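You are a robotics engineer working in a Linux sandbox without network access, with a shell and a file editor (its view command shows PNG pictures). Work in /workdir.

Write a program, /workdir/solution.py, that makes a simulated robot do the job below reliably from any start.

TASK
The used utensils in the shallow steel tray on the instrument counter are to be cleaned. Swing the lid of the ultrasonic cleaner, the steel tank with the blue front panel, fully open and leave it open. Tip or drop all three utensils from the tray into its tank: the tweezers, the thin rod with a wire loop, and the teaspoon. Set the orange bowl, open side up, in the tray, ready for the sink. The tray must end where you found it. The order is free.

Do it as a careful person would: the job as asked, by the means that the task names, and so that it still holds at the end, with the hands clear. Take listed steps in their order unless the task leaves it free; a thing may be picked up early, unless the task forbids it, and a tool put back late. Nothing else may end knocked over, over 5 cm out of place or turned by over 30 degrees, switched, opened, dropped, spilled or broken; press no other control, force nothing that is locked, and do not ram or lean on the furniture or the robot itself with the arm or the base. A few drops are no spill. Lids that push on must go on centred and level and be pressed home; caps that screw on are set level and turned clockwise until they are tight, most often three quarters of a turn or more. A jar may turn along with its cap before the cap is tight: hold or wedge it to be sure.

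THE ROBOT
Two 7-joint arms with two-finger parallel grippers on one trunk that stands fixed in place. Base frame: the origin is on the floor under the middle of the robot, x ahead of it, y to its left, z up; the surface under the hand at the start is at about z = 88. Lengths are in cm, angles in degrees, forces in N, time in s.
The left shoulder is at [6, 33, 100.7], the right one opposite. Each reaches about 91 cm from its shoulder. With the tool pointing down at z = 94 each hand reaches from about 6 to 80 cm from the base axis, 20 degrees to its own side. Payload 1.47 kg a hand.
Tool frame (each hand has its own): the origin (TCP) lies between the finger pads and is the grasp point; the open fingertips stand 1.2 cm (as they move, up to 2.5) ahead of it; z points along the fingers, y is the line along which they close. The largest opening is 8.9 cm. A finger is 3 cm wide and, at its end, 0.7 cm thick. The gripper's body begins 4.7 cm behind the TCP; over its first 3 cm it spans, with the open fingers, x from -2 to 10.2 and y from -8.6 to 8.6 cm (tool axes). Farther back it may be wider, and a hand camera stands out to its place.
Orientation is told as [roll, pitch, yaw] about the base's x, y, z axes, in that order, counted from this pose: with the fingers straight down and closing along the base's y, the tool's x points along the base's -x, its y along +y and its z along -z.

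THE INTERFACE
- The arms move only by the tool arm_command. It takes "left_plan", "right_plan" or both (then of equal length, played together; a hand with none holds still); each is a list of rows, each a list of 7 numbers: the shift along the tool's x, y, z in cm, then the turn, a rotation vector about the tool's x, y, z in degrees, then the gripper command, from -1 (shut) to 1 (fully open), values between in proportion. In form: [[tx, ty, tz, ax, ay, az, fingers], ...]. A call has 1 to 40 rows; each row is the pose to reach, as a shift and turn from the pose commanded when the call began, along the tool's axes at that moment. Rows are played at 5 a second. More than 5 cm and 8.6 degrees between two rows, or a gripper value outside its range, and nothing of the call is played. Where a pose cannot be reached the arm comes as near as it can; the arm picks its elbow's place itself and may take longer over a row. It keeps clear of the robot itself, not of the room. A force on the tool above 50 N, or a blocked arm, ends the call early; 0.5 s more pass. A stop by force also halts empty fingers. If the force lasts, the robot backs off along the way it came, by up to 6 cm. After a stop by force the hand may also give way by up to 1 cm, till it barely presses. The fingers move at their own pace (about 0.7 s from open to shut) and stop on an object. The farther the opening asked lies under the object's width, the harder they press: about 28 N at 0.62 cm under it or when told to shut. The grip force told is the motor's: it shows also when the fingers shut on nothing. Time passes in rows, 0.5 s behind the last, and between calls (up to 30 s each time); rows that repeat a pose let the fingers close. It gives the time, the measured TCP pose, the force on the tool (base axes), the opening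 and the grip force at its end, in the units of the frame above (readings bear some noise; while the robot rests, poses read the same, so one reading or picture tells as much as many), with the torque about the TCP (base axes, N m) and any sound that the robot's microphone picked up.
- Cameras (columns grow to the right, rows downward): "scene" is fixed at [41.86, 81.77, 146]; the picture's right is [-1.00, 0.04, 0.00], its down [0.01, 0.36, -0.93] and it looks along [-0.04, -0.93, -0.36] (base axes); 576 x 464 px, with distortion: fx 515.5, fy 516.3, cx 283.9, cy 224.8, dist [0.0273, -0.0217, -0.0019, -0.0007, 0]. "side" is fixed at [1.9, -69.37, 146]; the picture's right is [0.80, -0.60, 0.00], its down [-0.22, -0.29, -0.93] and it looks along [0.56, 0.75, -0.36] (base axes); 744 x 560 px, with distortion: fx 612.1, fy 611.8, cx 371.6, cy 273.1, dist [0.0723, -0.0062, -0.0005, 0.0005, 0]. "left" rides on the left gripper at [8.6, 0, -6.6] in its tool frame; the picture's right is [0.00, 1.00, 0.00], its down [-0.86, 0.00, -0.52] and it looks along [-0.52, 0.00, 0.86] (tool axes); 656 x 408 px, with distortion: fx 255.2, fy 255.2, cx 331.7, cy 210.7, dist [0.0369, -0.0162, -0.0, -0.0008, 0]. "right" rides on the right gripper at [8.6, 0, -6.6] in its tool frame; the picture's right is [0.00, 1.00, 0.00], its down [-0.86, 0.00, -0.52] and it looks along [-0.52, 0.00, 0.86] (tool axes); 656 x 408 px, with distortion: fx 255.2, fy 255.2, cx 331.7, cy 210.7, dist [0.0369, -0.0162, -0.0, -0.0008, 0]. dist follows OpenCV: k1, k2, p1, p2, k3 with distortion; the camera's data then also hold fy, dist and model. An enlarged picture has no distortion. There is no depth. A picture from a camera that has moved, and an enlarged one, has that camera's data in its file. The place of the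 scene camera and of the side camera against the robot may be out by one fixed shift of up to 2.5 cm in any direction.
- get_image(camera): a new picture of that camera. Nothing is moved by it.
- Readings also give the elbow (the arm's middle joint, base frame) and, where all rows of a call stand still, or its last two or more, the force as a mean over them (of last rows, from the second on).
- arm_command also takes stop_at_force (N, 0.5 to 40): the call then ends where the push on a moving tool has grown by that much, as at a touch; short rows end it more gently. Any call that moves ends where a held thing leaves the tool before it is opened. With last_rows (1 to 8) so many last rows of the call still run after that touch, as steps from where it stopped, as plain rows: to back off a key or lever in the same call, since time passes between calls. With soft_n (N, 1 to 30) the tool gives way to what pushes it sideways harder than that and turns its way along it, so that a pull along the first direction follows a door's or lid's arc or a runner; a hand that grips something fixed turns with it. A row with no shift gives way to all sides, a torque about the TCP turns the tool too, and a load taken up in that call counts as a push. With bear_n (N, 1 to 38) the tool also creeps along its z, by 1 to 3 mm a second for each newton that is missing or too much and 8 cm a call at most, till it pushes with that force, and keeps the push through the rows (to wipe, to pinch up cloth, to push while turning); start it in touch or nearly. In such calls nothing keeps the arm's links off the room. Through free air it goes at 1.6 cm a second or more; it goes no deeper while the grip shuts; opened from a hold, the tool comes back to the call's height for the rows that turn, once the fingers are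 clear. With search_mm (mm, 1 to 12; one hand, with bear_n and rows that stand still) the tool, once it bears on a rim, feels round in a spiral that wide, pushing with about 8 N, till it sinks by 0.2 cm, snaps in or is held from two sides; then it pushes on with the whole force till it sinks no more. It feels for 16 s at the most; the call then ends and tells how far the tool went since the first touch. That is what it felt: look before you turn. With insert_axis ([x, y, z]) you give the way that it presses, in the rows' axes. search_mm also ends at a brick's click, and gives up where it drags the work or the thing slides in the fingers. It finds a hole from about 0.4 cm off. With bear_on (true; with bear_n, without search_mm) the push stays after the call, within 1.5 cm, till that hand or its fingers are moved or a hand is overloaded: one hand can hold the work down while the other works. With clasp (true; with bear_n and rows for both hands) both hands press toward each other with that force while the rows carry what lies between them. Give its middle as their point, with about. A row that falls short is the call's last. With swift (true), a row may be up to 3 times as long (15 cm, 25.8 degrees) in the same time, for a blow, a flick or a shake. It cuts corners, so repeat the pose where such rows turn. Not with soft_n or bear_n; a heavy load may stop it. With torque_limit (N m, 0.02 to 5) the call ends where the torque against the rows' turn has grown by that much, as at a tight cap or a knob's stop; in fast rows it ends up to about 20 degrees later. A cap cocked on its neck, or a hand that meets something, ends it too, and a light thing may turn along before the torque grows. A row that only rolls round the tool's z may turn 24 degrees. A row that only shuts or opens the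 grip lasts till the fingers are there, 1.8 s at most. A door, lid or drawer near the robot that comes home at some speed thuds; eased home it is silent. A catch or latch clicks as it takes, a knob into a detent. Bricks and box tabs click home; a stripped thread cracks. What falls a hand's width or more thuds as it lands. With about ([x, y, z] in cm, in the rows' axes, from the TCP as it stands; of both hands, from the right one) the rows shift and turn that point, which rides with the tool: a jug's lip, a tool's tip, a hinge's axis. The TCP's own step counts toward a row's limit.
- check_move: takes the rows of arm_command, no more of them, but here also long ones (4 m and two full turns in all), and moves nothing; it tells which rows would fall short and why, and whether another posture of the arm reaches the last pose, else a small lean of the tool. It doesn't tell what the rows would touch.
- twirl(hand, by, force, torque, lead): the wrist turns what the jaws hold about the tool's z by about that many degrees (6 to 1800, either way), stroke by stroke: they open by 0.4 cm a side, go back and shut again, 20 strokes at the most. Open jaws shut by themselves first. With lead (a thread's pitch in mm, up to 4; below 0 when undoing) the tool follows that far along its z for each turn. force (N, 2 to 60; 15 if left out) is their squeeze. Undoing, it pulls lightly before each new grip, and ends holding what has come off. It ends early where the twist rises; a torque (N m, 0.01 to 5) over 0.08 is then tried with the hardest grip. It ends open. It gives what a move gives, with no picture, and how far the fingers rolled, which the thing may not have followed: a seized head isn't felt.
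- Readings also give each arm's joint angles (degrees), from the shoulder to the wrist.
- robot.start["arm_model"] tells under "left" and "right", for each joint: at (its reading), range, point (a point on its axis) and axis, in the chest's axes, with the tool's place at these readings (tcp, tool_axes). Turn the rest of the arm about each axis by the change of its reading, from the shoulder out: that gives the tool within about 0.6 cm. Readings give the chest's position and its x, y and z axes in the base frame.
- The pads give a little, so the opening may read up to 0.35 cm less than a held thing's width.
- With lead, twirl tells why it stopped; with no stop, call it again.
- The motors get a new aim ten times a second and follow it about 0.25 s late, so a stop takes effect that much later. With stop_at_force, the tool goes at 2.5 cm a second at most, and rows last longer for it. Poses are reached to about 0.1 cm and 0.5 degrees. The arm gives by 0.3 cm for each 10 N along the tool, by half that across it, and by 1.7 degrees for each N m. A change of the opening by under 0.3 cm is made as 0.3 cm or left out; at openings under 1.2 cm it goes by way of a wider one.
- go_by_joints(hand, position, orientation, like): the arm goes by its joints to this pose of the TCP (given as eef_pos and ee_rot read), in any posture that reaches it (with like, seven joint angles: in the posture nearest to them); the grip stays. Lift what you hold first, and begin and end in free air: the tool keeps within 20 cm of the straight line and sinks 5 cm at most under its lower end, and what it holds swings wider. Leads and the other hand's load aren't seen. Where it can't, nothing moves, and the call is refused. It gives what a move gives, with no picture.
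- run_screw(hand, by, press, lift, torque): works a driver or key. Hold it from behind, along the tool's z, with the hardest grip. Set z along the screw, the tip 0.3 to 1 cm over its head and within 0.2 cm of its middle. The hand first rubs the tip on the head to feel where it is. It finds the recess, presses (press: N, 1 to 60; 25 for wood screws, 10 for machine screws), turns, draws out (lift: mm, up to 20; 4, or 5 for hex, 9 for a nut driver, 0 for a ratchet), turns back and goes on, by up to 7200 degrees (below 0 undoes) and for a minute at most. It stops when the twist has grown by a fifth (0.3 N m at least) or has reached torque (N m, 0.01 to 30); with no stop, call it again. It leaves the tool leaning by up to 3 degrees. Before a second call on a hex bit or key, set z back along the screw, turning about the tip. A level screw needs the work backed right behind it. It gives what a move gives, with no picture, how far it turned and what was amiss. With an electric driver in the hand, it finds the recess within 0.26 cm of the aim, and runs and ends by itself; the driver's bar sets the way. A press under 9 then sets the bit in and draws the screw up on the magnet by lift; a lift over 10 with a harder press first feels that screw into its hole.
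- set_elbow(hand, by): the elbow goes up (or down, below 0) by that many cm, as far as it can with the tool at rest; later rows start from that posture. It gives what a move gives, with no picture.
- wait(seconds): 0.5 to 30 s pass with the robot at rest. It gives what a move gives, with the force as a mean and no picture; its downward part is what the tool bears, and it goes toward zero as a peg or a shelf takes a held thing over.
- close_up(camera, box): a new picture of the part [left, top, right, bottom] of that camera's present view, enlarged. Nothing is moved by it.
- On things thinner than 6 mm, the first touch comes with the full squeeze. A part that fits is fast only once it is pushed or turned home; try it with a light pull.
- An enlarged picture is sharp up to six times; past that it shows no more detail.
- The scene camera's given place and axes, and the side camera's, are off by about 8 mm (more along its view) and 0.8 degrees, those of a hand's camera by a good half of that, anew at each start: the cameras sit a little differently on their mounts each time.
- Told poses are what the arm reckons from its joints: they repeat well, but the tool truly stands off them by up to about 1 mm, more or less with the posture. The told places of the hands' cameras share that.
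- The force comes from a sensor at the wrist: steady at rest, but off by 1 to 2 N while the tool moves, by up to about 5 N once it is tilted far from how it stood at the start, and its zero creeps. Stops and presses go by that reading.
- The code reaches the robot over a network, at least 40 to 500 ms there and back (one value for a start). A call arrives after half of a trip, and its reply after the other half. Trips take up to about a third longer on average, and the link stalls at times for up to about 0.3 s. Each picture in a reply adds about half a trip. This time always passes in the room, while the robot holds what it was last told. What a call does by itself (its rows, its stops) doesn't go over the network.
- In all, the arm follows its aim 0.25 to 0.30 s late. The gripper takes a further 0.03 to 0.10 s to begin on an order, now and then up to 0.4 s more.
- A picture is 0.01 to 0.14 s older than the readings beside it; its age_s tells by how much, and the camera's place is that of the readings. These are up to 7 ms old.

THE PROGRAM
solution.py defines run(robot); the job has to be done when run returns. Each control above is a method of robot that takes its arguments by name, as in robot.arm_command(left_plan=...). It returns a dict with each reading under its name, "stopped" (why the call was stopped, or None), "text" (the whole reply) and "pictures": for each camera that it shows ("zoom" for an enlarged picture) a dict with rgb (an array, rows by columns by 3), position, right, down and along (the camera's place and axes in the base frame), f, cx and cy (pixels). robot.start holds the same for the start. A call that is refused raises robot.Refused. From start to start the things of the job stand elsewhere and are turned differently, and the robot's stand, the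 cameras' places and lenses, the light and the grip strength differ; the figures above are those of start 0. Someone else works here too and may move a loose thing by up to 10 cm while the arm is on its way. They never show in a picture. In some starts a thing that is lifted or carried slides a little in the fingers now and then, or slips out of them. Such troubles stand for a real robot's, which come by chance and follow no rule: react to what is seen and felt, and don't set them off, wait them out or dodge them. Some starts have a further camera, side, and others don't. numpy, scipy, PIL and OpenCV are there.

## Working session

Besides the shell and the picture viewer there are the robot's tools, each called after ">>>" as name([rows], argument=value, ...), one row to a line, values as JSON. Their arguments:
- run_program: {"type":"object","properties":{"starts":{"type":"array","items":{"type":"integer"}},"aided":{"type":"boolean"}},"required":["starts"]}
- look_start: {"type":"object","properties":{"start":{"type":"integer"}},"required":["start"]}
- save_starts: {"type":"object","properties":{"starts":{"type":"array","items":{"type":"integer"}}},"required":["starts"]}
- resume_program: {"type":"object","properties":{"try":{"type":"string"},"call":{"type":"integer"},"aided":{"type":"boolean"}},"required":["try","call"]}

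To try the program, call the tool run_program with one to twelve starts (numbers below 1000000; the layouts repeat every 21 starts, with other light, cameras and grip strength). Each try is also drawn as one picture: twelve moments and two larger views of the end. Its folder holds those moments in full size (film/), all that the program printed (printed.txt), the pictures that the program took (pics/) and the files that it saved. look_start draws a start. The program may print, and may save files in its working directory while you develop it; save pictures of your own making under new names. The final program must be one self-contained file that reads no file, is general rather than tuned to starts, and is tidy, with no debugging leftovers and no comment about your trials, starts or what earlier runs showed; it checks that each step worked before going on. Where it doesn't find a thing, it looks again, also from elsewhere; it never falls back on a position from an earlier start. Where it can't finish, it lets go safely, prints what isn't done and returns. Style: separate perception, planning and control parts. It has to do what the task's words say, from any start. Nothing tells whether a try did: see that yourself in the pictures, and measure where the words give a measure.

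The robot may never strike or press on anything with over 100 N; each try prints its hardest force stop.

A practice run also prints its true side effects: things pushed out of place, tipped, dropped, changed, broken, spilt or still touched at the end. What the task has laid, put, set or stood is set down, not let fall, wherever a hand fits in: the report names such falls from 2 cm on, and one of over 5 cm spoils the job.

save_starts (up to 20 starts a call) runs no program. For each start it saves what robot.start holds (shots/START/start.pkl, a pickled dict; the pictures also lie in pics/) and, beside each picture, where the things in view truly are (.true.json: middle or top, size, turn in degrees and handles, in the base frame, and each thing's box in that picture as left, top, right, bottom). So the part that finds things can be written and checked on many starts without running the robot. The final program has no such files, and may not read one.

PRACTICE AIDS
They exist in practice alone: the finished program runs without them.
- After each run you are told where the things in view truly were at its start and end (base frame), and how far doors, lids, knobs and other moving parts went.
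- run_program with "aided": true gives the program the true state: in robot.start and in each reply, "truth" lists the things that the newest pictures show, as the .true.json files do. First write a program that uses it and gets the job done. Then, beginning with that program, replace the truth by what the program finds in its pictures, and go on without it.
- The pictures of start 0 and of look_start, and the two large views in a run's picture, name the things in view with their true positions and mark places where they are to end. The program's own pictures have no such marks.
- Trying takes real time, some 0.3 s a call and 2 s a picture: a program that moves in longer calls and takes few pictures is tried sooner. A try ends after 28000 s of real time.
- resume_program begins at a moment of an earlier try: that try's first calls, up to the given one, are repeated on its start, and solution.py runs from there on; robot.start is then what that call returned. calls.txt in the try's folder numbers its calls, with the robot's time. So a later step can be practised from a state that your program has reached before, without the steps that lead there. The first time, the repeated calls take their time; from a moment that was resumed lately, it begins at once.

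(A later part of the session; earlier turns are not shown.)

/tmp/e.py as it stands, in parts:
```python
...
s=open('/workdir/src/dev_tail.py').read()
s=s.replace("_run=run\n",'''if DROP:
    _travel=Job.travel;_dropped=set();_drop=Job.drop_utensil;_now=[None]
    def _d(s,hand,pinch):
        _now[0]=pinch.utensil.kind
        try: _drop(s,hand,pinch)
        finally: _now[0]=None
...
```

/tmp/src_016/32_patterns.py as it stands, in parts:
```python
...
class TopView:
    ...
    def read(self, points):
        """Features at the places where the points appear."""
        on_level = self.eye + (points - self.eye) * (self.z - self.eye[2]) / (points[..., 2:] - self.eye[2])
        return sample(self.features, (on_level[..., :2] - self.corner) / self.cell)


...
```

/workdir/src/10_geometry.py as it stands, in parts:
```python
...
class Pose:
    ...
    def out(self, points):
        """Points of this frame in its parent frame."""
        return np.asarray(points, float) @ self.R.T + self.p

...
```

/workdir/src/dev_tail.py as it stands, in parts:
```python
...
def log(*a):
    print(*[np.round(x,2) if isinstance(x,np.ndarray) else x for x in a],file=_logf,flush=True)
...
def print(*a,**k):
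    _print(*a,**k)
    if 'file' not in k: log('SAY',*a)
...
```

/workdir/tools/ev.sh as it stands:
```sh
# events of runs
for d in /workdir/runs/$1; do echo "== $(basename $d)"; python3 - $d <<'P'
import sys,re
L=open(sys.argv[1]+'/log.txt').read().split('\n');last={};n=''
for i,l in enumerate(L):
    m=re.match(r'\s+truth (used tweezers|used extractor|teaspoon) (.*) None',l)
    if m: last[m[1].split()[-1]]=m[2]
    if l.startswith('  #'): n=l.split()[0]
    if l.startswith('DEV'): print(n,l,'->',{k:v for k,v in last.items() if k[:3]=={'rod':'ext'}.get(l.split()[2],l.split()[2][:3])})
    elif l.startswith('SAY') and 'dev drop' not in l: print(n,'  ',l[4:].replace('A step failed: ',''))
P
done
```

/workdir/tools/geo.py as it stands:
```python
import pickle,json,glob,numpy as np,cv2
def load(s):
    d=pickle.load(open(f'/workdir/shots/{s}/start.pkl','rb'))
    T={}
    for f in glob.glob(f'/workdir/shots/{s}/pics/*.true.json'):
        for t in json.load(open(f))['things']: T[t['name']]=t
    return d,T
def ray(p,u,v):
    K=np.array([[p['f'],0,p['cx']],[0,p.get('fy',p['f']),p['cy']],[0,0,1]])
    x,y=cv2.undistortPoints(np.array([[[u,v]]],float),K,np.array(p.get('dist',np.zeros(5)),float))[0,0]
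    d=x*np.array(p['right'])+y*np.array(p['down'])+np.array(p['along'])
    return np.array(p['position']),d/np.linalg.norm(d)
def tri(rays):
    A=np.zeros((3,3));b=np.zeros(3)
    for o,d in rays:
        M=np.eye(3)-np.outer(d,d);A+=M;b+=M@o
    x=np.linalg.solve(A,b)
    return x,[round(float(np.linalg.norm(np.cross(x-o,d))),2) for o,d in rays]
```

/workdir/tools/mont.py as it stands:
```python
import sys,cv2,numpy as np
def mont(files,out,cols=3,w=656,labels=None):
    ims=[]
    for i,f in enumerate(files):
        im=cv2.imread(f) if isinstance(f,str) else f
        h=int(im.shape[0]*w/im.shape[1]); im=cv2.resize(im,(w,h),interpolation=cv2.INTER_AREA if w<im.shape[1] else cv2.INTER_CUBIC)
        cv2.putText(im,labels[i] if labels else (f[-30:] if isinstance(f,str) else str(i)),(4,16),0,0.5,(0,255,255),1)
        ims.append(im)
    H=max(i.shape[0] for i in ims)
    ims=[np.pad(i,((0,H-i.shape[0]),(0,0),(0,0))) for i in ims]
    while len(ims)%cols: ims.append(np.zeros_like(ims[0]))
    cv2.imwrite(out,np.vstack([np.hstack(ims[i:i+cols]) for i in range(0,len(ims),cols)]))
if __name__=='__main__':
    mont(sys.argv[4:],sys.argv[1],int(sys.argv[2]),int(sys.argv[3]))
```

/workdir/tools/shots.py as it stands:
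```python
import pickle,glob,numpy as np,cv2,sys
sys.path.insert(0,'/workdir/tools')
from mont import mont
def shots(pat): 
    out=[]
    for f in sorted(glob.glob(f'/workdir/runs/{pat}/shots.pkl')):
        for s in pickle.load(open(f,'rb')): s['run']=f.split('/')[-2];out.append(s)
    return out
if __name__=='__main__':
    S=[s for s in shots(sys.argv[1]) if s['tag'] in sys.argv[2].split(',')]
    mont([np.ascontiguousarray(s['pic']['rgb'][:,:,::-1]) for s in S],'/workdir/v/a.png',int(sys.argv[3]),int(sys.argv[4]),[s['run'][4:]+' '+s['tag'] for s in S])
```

```bash
cd /workdir; sh tools/ev.sh '017*' | uniq -f1; for s in 64 67 70 74 81; do echo == $s; grep "SEE find_utensils\|SEE follow_ut\|DEV" runs/017_start$s/log.txt | grep -v "\[\] \[.* .* .*\]" | cut -c5-150 | head -22 | tail -16; done
```

```text
== 017_start63
#54 DEV drop tweezers [ 49.6   -4.74 114.23] -> {'tweezers': '[50.2, -4.8, 106.2] 87.0 0'}
#73 DEV drop teaspoon [ 39.87  -4.73 114.61] -> {'teaspoon': '[43.7, -7.0, 89.3] 60.0 172'}
#92 DEV drop rod [ 34.7   -5.02 107.81] -> {'extractor': '[35.2, -5.1, 88.7] 90.0 0'}
#192    Done.
== 017_start64
#48 DEV drop tweezers [ 41.56  -4.68 107.3 ] -> {'tweezers': '[37.3, -2.3, 89.8] 17.0 94'}
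#87 DEV drop teaspoon [ 48.56  -6.68 115.1 ] -> {'teaspoon': '[52.0, -8.4, 88.7] 91.0 13'}
#106 DEV drop rod [ 40.67  -5.64 114.2 ] -> {'extractor': '[40.8, -5.7, 88.7] 85.0 0'}
#136    no utensil can be reached.
#281    the bowl wasn't found.
#306    Not done: the teaspoon isn't known to be in the tank.
== 017_start67
#48 DEV drop tweezers [3.6660e+01 1.0000e-01 1.1415e+02] -> {'tweezers': '[34.4, 1.2, 89.2] 3.0 5'}
#87 DEV drop rod [ 40.87  -7.5  112.85] -> {'extractor': '[44.5, -9.3, 88.3] 76.0 180'}
#106 DEV drop teaspoon [ 36.84  -7.55 114.68] -> {'teaspoon': '[34.8, -6.1, 90.1] -179.0 14'}
#136    no utensil can be reached.
#261    Not done: the rod isn't known to be in the tank.
== 017_start70
#49 DEV drop tweezers [ 35.88  -7.58 112.35] -> {'tweezers': '[38.0, -8.9, 88.9] 94.0 90'}
#68 DEV drop rod [ 45.47 -10.96 115.41] -> {'extractor': '[45.8, -10.2, 97.7] 88.0 90'}
#87 DEV drop teaspoon [ 35.14  -7.29 109.31] -> {'teaspoon': '[34.5, -10.6, 90.2] 74.0 22'}
#144    no utensil can be reached.
#353    Not done: the rod isn't known to be in the tank.
== 017_start74
#48 DEV drop tweezers [ 46.15 -11.27 114.15] -> {'tweezers': '[43.5, -27.4, 88.4] 114.0 0'}
#67 DEV drop teaspoon [ 37.94 -10.88 114.31] -> {'teaspoon': '[41.6, -16.7, 89.9] 79.0 171'}
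#107 DEV drop rod [ 54.82 -11.83 114.42] -> {'extractor': '[52.0, -16.2, 88.3] 75.0 180'}
#143    no utensil can be reached.
#268    Not done: the rod isn't known to be in the tank.
== 017_start81
#49 DEV drop tweezers [ 51.81  -2.65 114.34] -> {'tweezers': '[52.6, -5.3, 97.9] -18.0 90'}
#68 DEV drop rod [ 35.83  -2.55 114.4 ] -> {'extractor': '[37.9, 0.0, 89.9] 82.0 11'}
#107 DEV drop teaspoon [ 36.94  -2.85 114.49] -> {'teaspoon': '[38.9, 0.0, 90.8] -33.0 23'}
#119    a finger came down on something beside the teaspoon.
#125    the teaspoon isn't where it was.
#136    a finger came down on something beside the teaspoon.
#172    the tweezers isn't where it was.
#243    Done.
== 64
follow_utensil ('teaspoon', [33.98, -4.85, 88.4], 85.3) 1.2
drop teaspoon [ 48.56  -6.68 115.1 ]
find_utensils [('rod', [36.77, -5.05, 88.4], 85.4)] [0.96 1.62 0.62]
follow_utensil ('rod', [36.78, -5.07, 88.4], 85.5) 1.52
drop rod [ 40.67  -5.64 114.2 ]
find_utensils [('rod', [40.83, -5.63, 88.4], 85.8)] [0.92 1.49 0.62]
follow_utensil ('rod', [40.77, -5.63, 88.4], 85.0) 1.54
find_utensils [('teaspoon', [51.57, -8.4, 88.0], 92.6)] [1.19]
find_utensils [('teaspoon', [51.69, -8.13, 88.0], 90.9)] [1.22]
find_utensils [('teaspoon', [51.59, -7.99, 88.0], 92.3)] [1.22]
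find_utensils [('teaspoon', [51.61, -8.3, 88.0], 93.3)] [1.2]
find_utensils [('teaspoon', [51.58, -8.34, 88.0], 92.5)] [1.26]
find_utensils [('teaspoon', [51.56, -8.28, 88.0], 93.0)] [1.26]
find_utensils [('teaspoon', [51.57, -8.4, 88.0], 92.7)] [1.25]
find_utensils [('teaspoon', [51.58, -8.34, 88.0], 92.9)] [1.2]
find_utensils [('teaspoon', [51.58, -8.36, 88.0], 92.8)] [1.18]
== 67
follow_utensil ('rod', [31.49, -0.13, 88.4], 93.0) 1.41
drop rod [ 40.87  -7.5  112.85]
find_utensils [('teaspoon', [29.1, 0.24, 88.4], 88.7)] [0.69 0.63 1.52]
follow_utensil ('teaspoon', [29.11, 0.09, 88.4], 89.3) 1.58
drop teaspoon [ 36.84  -7.55 114.68]
find_utensils [('teaspoon', [35.12, -6.53, 88.4], 177.1)] [0.7  0.63 1.42]
follow_utensil ('teaspoon', [35.24, -6.02, 88.4], -177.3) 1.44
find_utensils [('rod', [44.32, -9.36, 88.0], 76.9)] [1.17]
find_utensils [('rod', [44.32, -9.39, 88.0], 77.2)] [1.19]
find_utensils [('rod', [44.31, -9.4, 88.0], 77.2)] [1.26]
find_utensils [('rod', [44.35, -9.37, 88.0], 77.1)] [1.25]
find_utensils [('rod', [44.34, -9.34, 88.0], 77.1)] [1.16]
find_utensils [('rod', [44.31, -9.39, 88.0], 77.1)] [1.2]
find_utensils [('rod', [44.31, -9.34, 88.0], 77.0)] [1.19]
find_utensils [('rod', [44.33, -9.35, 88.0], 77.1)] [1.17]
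find_utensils [('rod', [44.28, -9.37, 88.0], 76.4)] [1.18]
== 70
find_utensils [('teaspoon', [29.45, -5.01, 88.4], 90.0), ('tweezers', [37.98, -9.02, 88.4], -85.6)] [1.43 1.06 1.46]
follow_utensil ('teaspoon', [29.53, -5.07, 88.4], 90.4) 1.46
drop teaspoon [ 35.14  -7.29 109.31]
find_utensils [('tweezers', [37.97, -8.82, 88.4], -86.0), ('teaspoon', [34.6, -10.72, 88.4], 76.4)] [1.47 1.06 1.25]
follow_utensil ('teaspoon', [34.47, -10.66, 88.4], 73.5) 1.15
find_utensils [('tweezers', [37.96, -8.91, 88.4], 93.9)] [1.52 1.08 0.65]
follow_utensil ('tweezers', [38.07, -8.96, 88.4], 94.6) 1.79
find_utensils [] [0.65]
find_utensils [] [0.55]
find_utensils [] [0.61]
find_utensils [] [0.57]
find_utensils [] [0.59]
find_utensils [('rod', [59.84, -8.08, 106.0], 99.6)] [1.12]
find_utensils [] [0.63]
find_utensils [] [0.59]
find_utensils [] [0.64]
== 74
find_utensils [('teaspoon', [41.45, -16.06, 88.4], 76.9), ('rod', [35.07, -6.3, 88.4], 81.9)] [1.03 1.5  1.5 ]
follow_utensil ('teaspoon', [41.84, -16.75, 88.4], 80.7) 1.42
find_utensils [('rod', [35.06, -6.35, 88.4], 81.9)] [1.05 1.51 0.68]
follow_utensil ('rod', [35.1, -6.38, 88.4], 81.7) 1.49
drop rod [ 54.82 -11.83 114.42]
find_utensils [('rod', [52.12, -15.98, 88.0], 76.2), ('tweezers', [42.51, -24.79, 88.0], 114.2)] [1.34 1.46]
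follow_utensil ('tweezers', [42.79, -25.8, 88.0], 113.9) 1.22
find_utensils [('rod', [52.14, -16.0, 88.0], 76.4)] [1.44]
find_utensils [('rod', [52.14, -15.99, 88.0], 76.3)] [1.45]
find_utensils [('rod', [52.11, -16.04, 88.0], 76.1)] [1.43]
find_utensils [('rod', [52.14, -15.99, 88.0], 76.4)] [1.44]
find_utensils [('rod', [52.13, -16.04, 88.0], 76.3)] [1.46]
find_utensils [('rod', [52.12, -16.01, 88.0], 76.1)] [1.46]
find_utensils [('rod', [52.17, -16.04, 88.0], 76.2)] [1.46]
find_utensils [('rod', [52.11, -15.97, 88.0], 76.1)] [1.48]
find_utensils [('rod', [52.15, -16.02, 88.0], 76.6)] [1.45]
== 81
find_utensils [('teaspoon', [29.48, -4.85, 88.4], 90.6), ('rod', [38.0, -0.05, 88.4], 79.8)] [0.98 1.3  1.56]
follow_utensil ('rod', [37.71, -0.24, 88.4], 82.2) 1.48
find_utensils [('teaspoon', [29.44, -5.12, 88.4], 90.6)] [0.68 0.63 1.58]
follow_utensil ('teaspoon', [29.53, -5.05, 88.4], 90.0) 1.54
drop teaspoon [ 36.94  -2.85 114.49]
find_utensils [('teaspoon', [38.7, 0.65, 88.4], -39.6)] [0.68 0.6  1.21]
follow_utensil ('teaspoon', [39.38, 0.65, 88.4], -45.0) 1.07
find_utensils [('teaspoon', [39.17, 1.21, 88.4], -48.8)] [0.68 0.63 1.18]
follow_utensil None 0.81
find_utensils [('teaspoon', [38.31, 0.96, 88.4], -39.4)] [0.68 0.62 1.22]
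follow_utensil ('teaspoon', [37.78, 0.88, 88.4], -33.7) 1.0
find_utensils [('teaspoon', [38.78, 1.12, 88.4], -39.6)] [0.68 0.62 1.19]
follow_utensil ('teaspoon', [38.09, 0.7, 88.4], -32.0) 1.0
find_utensils [] [0.7]
find_utensils [] [0.89]
find_utensils [] [0.76]
```

```bash
cd /workdir && grep -n "truth\|DEV" runs/017_start67/log.txt | cut -c1-110 | sed -n '9,70p'; echo; grep -n "SEE find_bowl\|SAY\|follow_bowl" runs/017_start64/log.txt | tail -12 | cut -c1-150; ls -la --time-style=full-iso runs/01[67]*/log.txt | awk '{print $7,$9}'
```

```text
28:      truth ultrasonic cleaner lid [56.1, -7.9, 112.0] None None 39.3
36:      truth ultrasonic cleaner lid [64.1, -9.8, 115.1] None None 99.9
64:      truth used tweezers [36.5, 0.1, 90.3] 94.0 0 None
68:      truth used tweezers [36.7, 0.0, 93.4] 93.0 0 None
70:      truth used tweezers [36.7, 0.0, 111.9] 93.0 0 None
72:      truth used tweezers [34.4, 1.2, 89.2] 3.0 5 None
73:      truth teaspoon [29.1, 0.0, 89.1] 88.0 13 None
75:DEV drop tweezers [3.6660e+01 1.0000e-01 1.1415e+02]
95:      truth used tweezers [34.4, 1.2, 90.6] 3.0 5 None
99:      truth used tweezers [34.3, 1.2, 93.7] 3.0 5 None
101:      truth used tweezers [54.3, -7.0, 112.5] 76.0 9 None
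105:      truth used tweezers [54.4, -7.2, 104.4] 76.0 9 None
107:      truth used tweezers [56.0, -7.5, 97.9] 67.0 90 None
125:      truth used extractor [31.7, 0.0, 88.7] 93.0 0 None
127:      truth used extractor [31.7, 0.0, 90.2] 93.0 0 None
131:      truth used extractor [31.7, 0.0, 93.2] 93.0 0 None
133:      truth used extractor [40.9, -7.4, 110.6] 76.0 0 None
135:      truth used extractor [44.5, -9.3, 88.3] 76.0 180 None
137:DEV drop rod [ 40.87  -7.5  112.85]
156:      truth teaspoon [29.7, -0.1, 89.5] 78.0 62 None
158:      truth teaspoon [30.3, -0.1, 90.8] 78.0 62 None
162:      truth teaspoon [31.8, 0.0, 93.5] 78.0 61 None
164:      truth teaspoon [37.4, -7.7, 112.8] 69.0 95 None
166:      truth teaspoon [34.8, -6.1, 90.1] -179.0 14 None
168:DEV drop teaspoon [ 36.84  -7.55 114.68]
187:      truth teaspoon [34.8, -6.0, 90.1] -177.0 13 None
189:      truth teaspoon [34.9, -6.1, 91.6] -177.0 13 None
193:      truth teaspoon [34.8, -6.1, 94.6] -177.0 13 None
195:      truth teaspoon [53.5, -6.7, 113.2] 76.0 12 None
199:      truth teaspoon [53.5, -6.8, 105.1] 76.0 13 None
201:      truth teaspoon [53.5, -7.9, 98.1] 78.0 18 None
440:      truth orange mask bowl [40.0, 22.0, 94.5] 53.0 2 None
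442:      truth orange mask bowl [33.8, -0.1, 94.5] 52.0 2 None
444:      truth orange mask bowl [33.8, 0.0, 91.2] 52.0 2 None
446:      truth orange mask bowl [33.7, -0.1, 91.0] 52.0 0 None

477:SEE find_bowl None [0.31 0.27 4.8 ]
483:SEE find_bowl None [0.31 0.27 4.8 ]
486:SEE find_bowl None [0.47 0.42 7.91]
487:SAY A step failed: the bowl wasn't found.
493:SEE find_bowl None [0.35 0.31 2.28]
496:SEE find_bowl None [0.33 0.28 5.2 ]
501:SEE find_bowl None [0.33 0.28 5.2 ]
504:SEE find_bowl None [0.33 0.28 5.2 ]
509:SEE find_bowl None [0.34 0.3  2.05]
512:SEE find_bowl None [0.3  0.26 4.56]
518:SEE find_bowl ('Bowl', [38.74, -5.49, 88.4], 0.0, 0) [0.3  0.26 4.56]
521:SAY Not done: the teaspoon isn't known to be in the tank.
06:34:25.453603395 runs/016_start57/log.txt
06:34:31.881603106 runs/016_start58/log.txt
06:35:46.497599755 runs/016_start59/log.txt
06:44:47.817575445 runs/016_start60/log.txt
06:33:46.257605155 runs/016_start61/log.txt
06:33:54.997604763 runs/016_start62/log.txt
07:20:41.545478724 runs/017_start63/log.txt
07:47:11.153926615 runs/017_start64/log.txt
07:33:57.917442960 runs/017_start67/log.txt
07:46:56.569407991 runs/017_start70/log.txt
07:34:13.637442254 runs/017_start74/log.txt
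07:26:23.253463378 runs/017_start81/log.txt
```

```bash
cd /workdir && cat > /tmp/t7.py <<'E'
import glob,re
for d in sorted(glob.glob('runs/01[4-7]*')):
    last={};out=[]
    for l in open(d+'/log.txt'):
        m=re.match(r'\s+truth (used tweezers|used extractor|teaspoon) (\[.*\]) (\S+) (\S+)',l)
        if m:
            p=eval(m[2]);k=m[1].split()[-1][:3]
            if k in last and last[k][2]-p[2]>2 and p[2]<99: out.append(f"{k}{'T' if p[2]>96 else '!'}{last[k][2]-p[2]:.1f}")
            last[k]=p
    print(d[5:],*out)
E
python3 /tmp/t7.py; ls runs/017_start67; grep -i "thud\|sound\|drop" runs/017_start67/calls.txt | head; grep -n "sound\|thud" runs/017_start67/log.txt runs/017_start64/log.txt runs/017_start74/log.txt | cut -c1-30,150-330 | head -20
```

```text
014_start42 tweT6.4 extT6.3 tea!14.9 teaT6.0
014_start43 tweT6.3 teaT6.3 extT6.3
014_start44 tweT6.1 teaT6.4 extT5.6
014_start45 tweT6.3 teaT6.2 extT6.4
014_start46 tweT6.1 extT3.9
014_start47 tweT6.0 teaT6.3 extT6.4
014_start48 tweT5.9 teaT6.6 extT6.2
014_start49 tweT6.1 teaT4.9 extT6.4
015_start50 tweT6.1 extT6.4 teaT5.8
015_start51 tweT4.7 extT6.3 teaT4.3
015_start52 tweT6.3 extT6.4 teaT6.4
015_start53 tweT6.3 ext!2.8 extT7.9 teaT5.6
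015_start54 tweT6.2 extT6.3 teaT6.0
015_start55 tweT6.3 extT6.4 teaT6.0
015_start56 twe!3.7 tweT6.2 teaT6.6 extT6.4
016_start57 tweT6.2 teaT6.5 extT5.3
016_start58 tweT6.0 teaT6.6 extT6.4
016_start59 tweT6.2 teaT4.1 extT4.8
016_start60 tweT6.2 teaT5.8
016_start61 tweT6.3 teaT6.6 extT6.3
016_start62 tweT6.2 extT6.3 teaT6.2
017_start63 tea!23.2 ext!16.8 extT6.2 teaT6.9 tweT6.0
017_start64 twe!15.3 tweT7.1 tea!23.8 ext!23.2 extT6.3
017_start67 twe!22.7 tweT6.5 ext!22.3 tea!22.7 teaT7.0
017_start70 twe!21.1 extT14.4 tea!16.8 teaT7.2 tweT4.6
017_start74 twe!23.6 tea!22.3 teaT6.9 ext!23.7 tweT6.1
017_start81 tweT14.2 ext!21.8 extT7.5 tea!21.5 teaT7.9
calls.txt
film
film.png
log.txt
pics
printed.txt
shots.pkl
solution.py
runs/017_start67/log.txt:71:  ud')
runs/017_start67/log.txt:134: , 'thud')
runs/017_start67/log.txt:165: ard', 'thud')
runs/017_start64/log.txt:72:  , 'thud')
runs/017_start64/log.txt:138:  'thud')
runs/017_start64/log.txt:169: , 'thud')
runs/017_start74/log.txt:74:   'thud')
runs/017_start74/log.txt:105: d', 'thud')
```

```bash
cd /workdir && cat > /tmp/t8.py <<'E'
exec(open('/workdir/tools/lib.py').read())
ims=[];lab=[]
for r,idx in (('017_start64',(0,)),('017_start67',(0,)),('017_start74',(0,)),('017_start70',(0,1,5)),('017_start63',(0,1,2))):
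    S=[s for s in shots(r) if s['tag'].startswith('search_counter')]
    for i in idx: ims.append(np.ascontiguousarray(S[i]['pic']['rgb'][:,:,::-1]));lab.append(f"{r} {S[i]['n']}")
S=[s for s in shots('017_start81') if s['tag'].startswith('search_tank')]
ims.append(np.ascontiguousarray(S[0]['pic']['rgb'][:,:,::-1]));lab.append('tank')
S=[s for s in shots('017_start64') if s['tag'].startswith('look_for_bowl')]
for i in (2,3): ims.append(np.ascontiguousarray(S[i]['pic']['rgb'][:,:,::-1]));lab.append('bowl')
mont(ims,'v/a.png',3,656,lab)
E
python3 /tmp/t8.py
```

```text
(no output)
```

View /workdir/v/a.png

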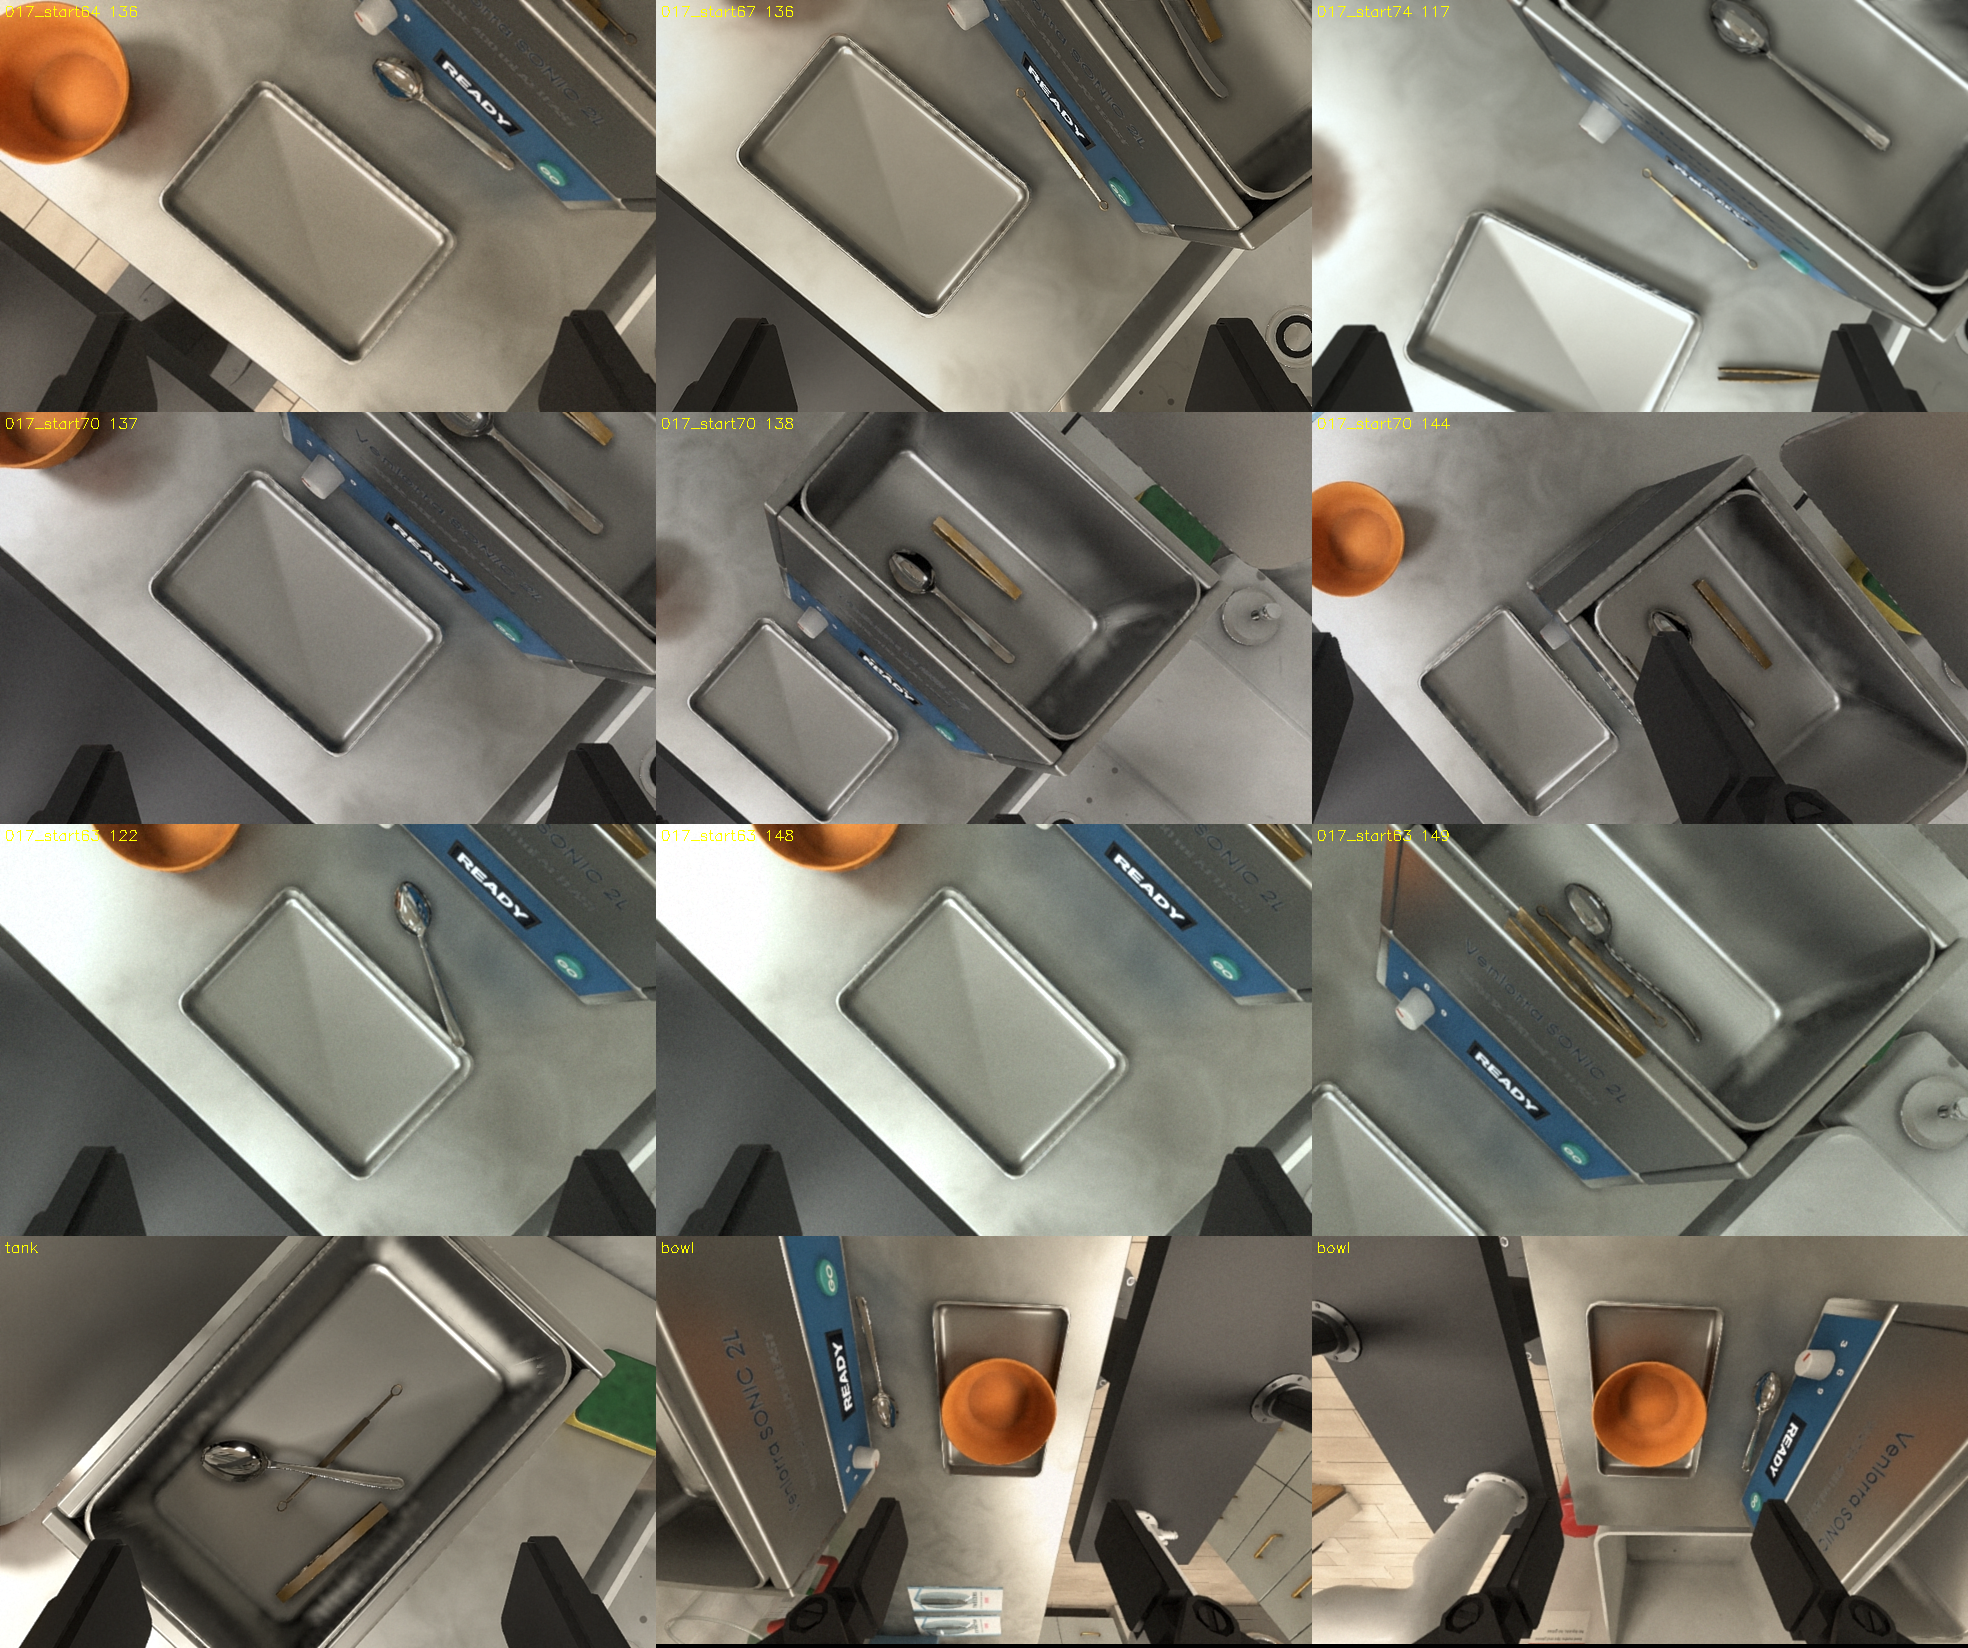

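```bash
cd /workdir; wc -l src/*.py; cat src/00_head.py src/10_geometry.py src/20_models.py
```

```text
   12 src/00_head.py
  114 src/10_geometry.py
  174 src/20_models.py
  105 src/30_views.py
  205 src/32_patterns.py
   74 src/34_utensils.py
  116 src/36_bowl.py
  404 src/40_planning.py
   94 src/50_control.py
  490 src/60_job.py
   76 src/dev_tail.py
 1864 total
"""Open the ultrasonic cleaner, drop the three utensils into it, set the bowl in the tray."""

from collections import Counter
from contextlib import suppress
from functools import cached_property, lru_cache
from itertools import islice, product

import cv2
import numpy as np
from scipy import ndimage, optimize
from scipy.spatial.transform import Rotation

# ======================================================================================
# Geometry
# ======================================================================================

UP = np.array([0.0, 0.0, 1.0])
TOOL_DOWN = np.diag([-1.0, 1.0, -1.0])


def turn(axis, degrees):
    return Rotation.from_rotvec(np.radians(degrees) * np.asarray(axis, float)).as_matrix()


def direction(degrees):
    return np.array([np.cos(np.radians(degrees)), np.sin(np.radians(degrees)), 0.0])


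def bearing(vector):
    return float(np.degrees(np.arctan2(vector[1], vector[0])))


def wrap(degrees, period=360.0):
    return (degrees + period / 2) % period - period / 2


def norm(vector):
    return float(np.linalg.norm(vector))


class Pose:
    """A rigid frame: origin p and axes R (as columns)."""

    def __init__(self, p, R=np.eye(3)):
        self.p = np.array(p, float)
        self.R = np.array(R, float)

    @classmethod
    def upright(cls, x, y, z, yaw):
        return cls([x, y, z], turn(UP, yaw))

    @property
    def yaw(self):
        return bearing(self.R[:, 0])

    def out(self, points):
        """Points of this frame in its parent frame."""
        return np.asarray(points, float) @ self.R.T + self.p

    def into(self, points):
        """Points of the parent frame in this frame."""
        return (np.asarray(points, float) - self.p) @ self.R

    def __mul__(self, other):
        return Pose(self.out(other.p), self.R @ other.R)

    def inverse(self):
        return Pose(-self.p @ self.R, self.R.T)

    def shifted(self, vector):
        return Pose(self.p + vector, self.R)

    def raised(self, height):
        return self.shifted(UP * height)

    def at_height(self, z):
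        return self.raised(z - self.p[2])

    def backed(self, distance):
        return self.shifted(-distance * self.R[:, 2])

    def angle_to(self, other):
        return float(np.degrees(Rotation.from_matrix(self.R.T @ other.R).magnitude()))


class Solid:
    """A union of boxes (x0, x1, y0, y1, z0, z1) that share one frame."""

    def __init__(self, boxes, pose=Pose([0, 0, 0])):
        self.boxes = np.array(boxes, float).reshape(-1, 3, 2)
        self.pose = pose

    def distance(self, points):
        """Least signed distance of the points from the solid."""
        local = self.pose.into(points)[:, None, :]
        outside = np.maximum(self.boxes[:, :, 0] - local, local - self.boxes[:, :, 1])
        return float(np.min(np.linalg.norm(np.maximum(outside, 0), axis=2)
                            + np.minimum(outside.max(axis=2), 0)))

    def corners(self, margin=0.0):
        """The eight corners of each box, grown by the margin."""
        return self.pose.out([list(product(*box + [-margin, margin])) for box in self.boxes])

    def edge_points(self, spacing):
        """Points along the edges of all boxes."""
        points = []
        for box in self.boxes:
            for axis in range(3):
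                spans = list(box)
                spans[axis] = np.linspace(*box[axis], int(np.ptp(box[axis]) / spacing) + 2)
                points.append(np.stack(np.meshgrid(*spans), axis=-1).reshape(-1, 3))
        return self.pose.out(np.unique(np.vstack(points), axis=0))


def tool_axes(yaw, tilt=0.0, heading=0.0):
    """Tool axes: fingers down, turned by yaw, then tilted to point toward the heading."""
    return turn(direction(heading - 90), tilt) @ turn(UP, yaw) @ TOOL_DOWN


def split_axes(R):
    """Inverse of tool_axes: the yaw, and the tilt as a rotation vector in degrees."""
    tilt = np.degrees(np.arccos(np.clip(-R[2, 2], -1, 1)))
    axis = direction(bearing(R[:, 2]) - 90)
    return bearing((turn(axis, -tilt) @ R @ TOOL_DOWN)[:, 0]), axis * tilt


# ======================================================================================
# Shapes of the robot and of the things (cm)
# ======================================================================================

COUNTER_Z = 88.0
HEADROOM_Z = 151.0           # wall cabinets hang over the rear of the counter ...
CABINET_X = 47.0             # ... from about here on
HANDS = ("left", "right")
SHOULDER = {"left": np.array([6.0, 33.0, 100.7]), "right": np.array([6.0, -33.0, 100.7])}
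ARM_SPAN = 64.8              # shoulder to wrist centre, stretched
WRIST_BACK, WRIST_ASIDE = 24.7, 7.6
MAX_GAP = 8.88
PAD_HALF_WIDTH = 1.55
CAMERA_IN_TOOL = Pose([8.6, 0, -6.6], [[0, -0.856, -0.517], [1, 0, 0], [0, -0.517, 0.856]])


def other(hand):
    return "left" if hand == "right" else "right"


def fingertip(gap):
    """How far the fingertips stand ahead of the TCP."""
    return float(np.interp(gap, [0, 1.5, 3, 5, 7, MAX_GAP], [2.42, 2.46, 2.43, 2.22, 1.8, 1.2]))


def finger_boxes(gap):
    tip, inner = fingertip(gap), gap / 2
    one = [(-PAD_HALF_WIDTH, PAD_HALF_WIDTH, inner, inner + 0.72, tip - 4.0, tip),
           (-0.8, 0.8, inner, inner + 1.4, tip - 4.0, tip - 0.87)]
    return one + [(x0, x1, -y1, -y0, z0, z1) for x0, x1, y0, y1, z0, z1 in one]


def palm_boxes(gap):
    """The hand behind the fingers: linkage, housing, connector, camera and wrist."""
    knuckle = float(np.interp(gap, [0, 1.5, 3, 5, MAX_GAP], [5.2, 6.0, 6.6, 7.4, 8.7]))
    joint = gap / 2 + 1.9
    return [(-1.5, 1.5, -joint, joint, -4.7, fingertip(gap) - 4.0),
            (-0.8, 0.8, -joint - 1.8, joint + 1.8, -4.7, -2.9),
            (-0.8, 0.8, -knuckle, knuckle, -8.0, -3.9),
            (-2.9, 2.9, -5.1, 5.1, -9.0, -4.7),
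            (-3.9, 3.9, -5.1, 5.1, -16.0, -9.0),
            (-6.1, -3.5, -1.8, 1.8, -12.2, -7.8),
            (7.0, 11.0, -1.5, 1.5, -10.0, -6.0),
            (3.0, 8.0, -0.6, 0.6, -12.8, -8.0),
            (-4.0, 4.0, -5.6, 5.6, -20.0, -16.0),
            (-4.5, 4.5, -4.5, 4.5, -30.0, -20.0)]


@lru_cache(maxsize=None)
def finger_points(gap):
    return Solid(finger_boxes(gap)).edge_points(0.5)


@lru_cache(maxsize=None)
def palm_points(gap):
    return Solid(palm_boxes(gap)).edge_points(2.5)


def hand_points(gap):
    return np.vstack([Solid(finger_boxes(gap)).edge_points(2.0), palm_points(gap)])


def hand_solid(pose, gap):
    return Solid(finger_boxes(gap) + palm_boxes(gap), pose)


class Cleaner:
    """Frame on the counter under its middle; x points from the front panel to the hinge."""

    HALF_DEPTH, HALF_WIDTH, HEIGHT = 8.3, 13.3, 18.0
    HINGE = (8.5, 0.0, 18.6)
    OPEN_ANGLE = 100.0
    LID = (-16.5, -0.5, -13.0, 13.0, -0.4, 0.2)      # in the lid's frame, which sits on the hinge
    KNOB = np.array([-13.5, 0.0, 2.1])
    KNOB_RADIUS = 1.4
    WALL = 1.3
    TANK_FLOOR = 9.5

    def __init__(self, pose, lid_angle=0.0):
        self.pose = pose
        self.lid_angle = lid_angle

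    def lid_frame(self, angle):
        return self.pose * Pose(self.HINGE, turn([0, 1, 0], angle))

    def lid(self, angle=None):
        (x, _, z), r = self.KNOB, self.KNOB_RADIUS
        return Solid([self.LID, (x - r, x + r, -r, r, 0.2, z + 0.4)],
                     self.lid_frame(self.lid_angle if angle is None else angle))

    def holds(self, point):
        x, y, _ = np.abs(self.pose.into(point))
        return x < self.HALF_DEPTH - self.WALL and y < self.HALF_WIDTH - self.WALL

    def rim_bears(self, point):
        """Whether a utensil with its middle there could lie on the tank's rim."""
        x, y, _ = np.abs(self.pose.into(point))
        return -4.5 < max(x - self.HALF_DEPTH, y - self.HALF_WIDTH) < 2.0

    def body(self):
        d, w, h, t = self.HALF_DEPTH, self.HALF_WIDTH, self.HEIGHT, self.WALL
        dial, button = (-d - 2.2, -d, 6.6, 9.4, 3.6, 6.4), (-d - 0.6, -d, -10.1, -7.9, 3.9, 6.1)
        return Solid([(-d, d, -w, w, 0, self.TANK_FLOOR), dial, button,
                      (-d, t - d, -w, w, 0, h), (d - t, d, -w, w, 0, h),
                      (-d, d, -w, t - w, 0, h), (-d, d, w - t, w, 0, h)], self.pose)


class Tray:
    """Frame on the counter under its middle; x runs along its length."""

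    HALF_LENGTH, HALF_WIDTH, HEIGHT, FLOOR, WALL = 10.0, 6.5, 2.5, 0.4, 0.3

    def __init__(self, pose):
        self.pose = pose

    def walls(self):
        l, w, h, t = self.HALF_LENGTH, self.HALF_WIDTH, self.HEIGHT, self.WALL
        return Solid([(-l, l, -w, t - w, 0, h), (-l, l, w - t, w, 0, h),
                      (-l, t - l, -w, w, 0, h), (l - t, l, -w, w, 0, h)], self.pose)

    def holds(self, point, margin=0.0):
        x, y, _ = np.abs(self.pose.into(point))
        return x < self.HALF_LENGTH - margin and y < self.HALF_WIDTH - margin

    def is_near(self, other):
        return norm(self.pose.p - other.pose.p) < 2.0 and abs(wrap(self.pose.yaw - other.pose.yaw, 180)) < 8

    def level(self, point):
        """The height of what a thing at that place rests on: the tray's floor or the counter."""
        return COUNTER_Z + self.FLOOR * self.holds(point)


class Bowl:
    """Frame under the middle of its foot."""

    RADIUS, HEIGHT = 5.72, 5.3
    PROFILE = [(RADIUS, 5.22), (5.4, 3.8), (4.8, 2.0), (4.0, 0.7), (2.9, 0.0)]      # radius, height

    def __init__(self, pose):
        self.pose = pose
        self.tilt = float(np.degrees(np.arccos(min(pose.R[2, 2], 1.0))))

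    def solid(self):
        r, h = self.RADIUS, self.HEIGHT
        return Solid([(-r * a, r * a, -r * b, r * b, 0, h)
                      for a, b in ((1, 0.4), (0.9, 0.7), (0.7, 0.9), (0.4, 1))], self.pose)


class Utensil:
    """Frame under its middle; x runs along it. Parts are (from, to, width, top, height to pinch at)."""

    PARTS = {"tweezers": [(-4.8, -2.0, 0.7, 0.8, 0.65), (-2.0, 4.8, 1.0, 0.8, 0.65)],
             "rod": [(-6.0, -3.0, 0.5, 0.4, 0.3), (-3.0, 3.0, 0.6, 0.6, 0.3), (3.0, 6.0, 0.5, 0.4, 0.3)],
             "teaspoon": [(-7.0, -4.5, 0.8, 0.4, 0.2), (-4.5, -3.0, 0.75, 0.65, 0.45), (-3.0, -1.5, 0.65, 1.0, 0.7),
                          (-1.5, 0.0, 0.6, 1.3, 1.0), (0.0, 2.0, 0.5, 1.4, 1.2), (2.0, 7.0, 2.9, 1.4, 0.9)]}
    HOLDS = {"tweezers": (0.0, -1.0, 1.0, -2.0, 2.0, -3.0, 3.0),
             "rod": (0.0, -1.0, 1.0, -1.8, 1.8, -2.5, 2.5),
             "teaspoon": (0.1, -0.5, -1.3, -2.8)}

    def __init__(self, kind, pose):
        self.kind = kind
        self.pose = pose

    def solid(self):
        return Solid([(a, b, -w / 2, w / 2, 0, top) for a, b, w, top, _ in self.PARTS[self.kind]], self.pose)

    def contact(self, along):
        """Width and height of the place that the pads meet when they shut there."""
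        return max((w, height) for a, b, w, _, height in self.PARTS[self.kind]
                   if a < along + PAD_HALF_WIDTH and b > along - PAD_HALF_WIDTH)

    def coincides(self, other):
        along, aside, _ = np.abs(self.pose.into(other.pose.p))
        return along < 5 and aside < 0.6 and abs(wrap(self.pose.yaw - other.pose.yaw, 180)) < 12
```

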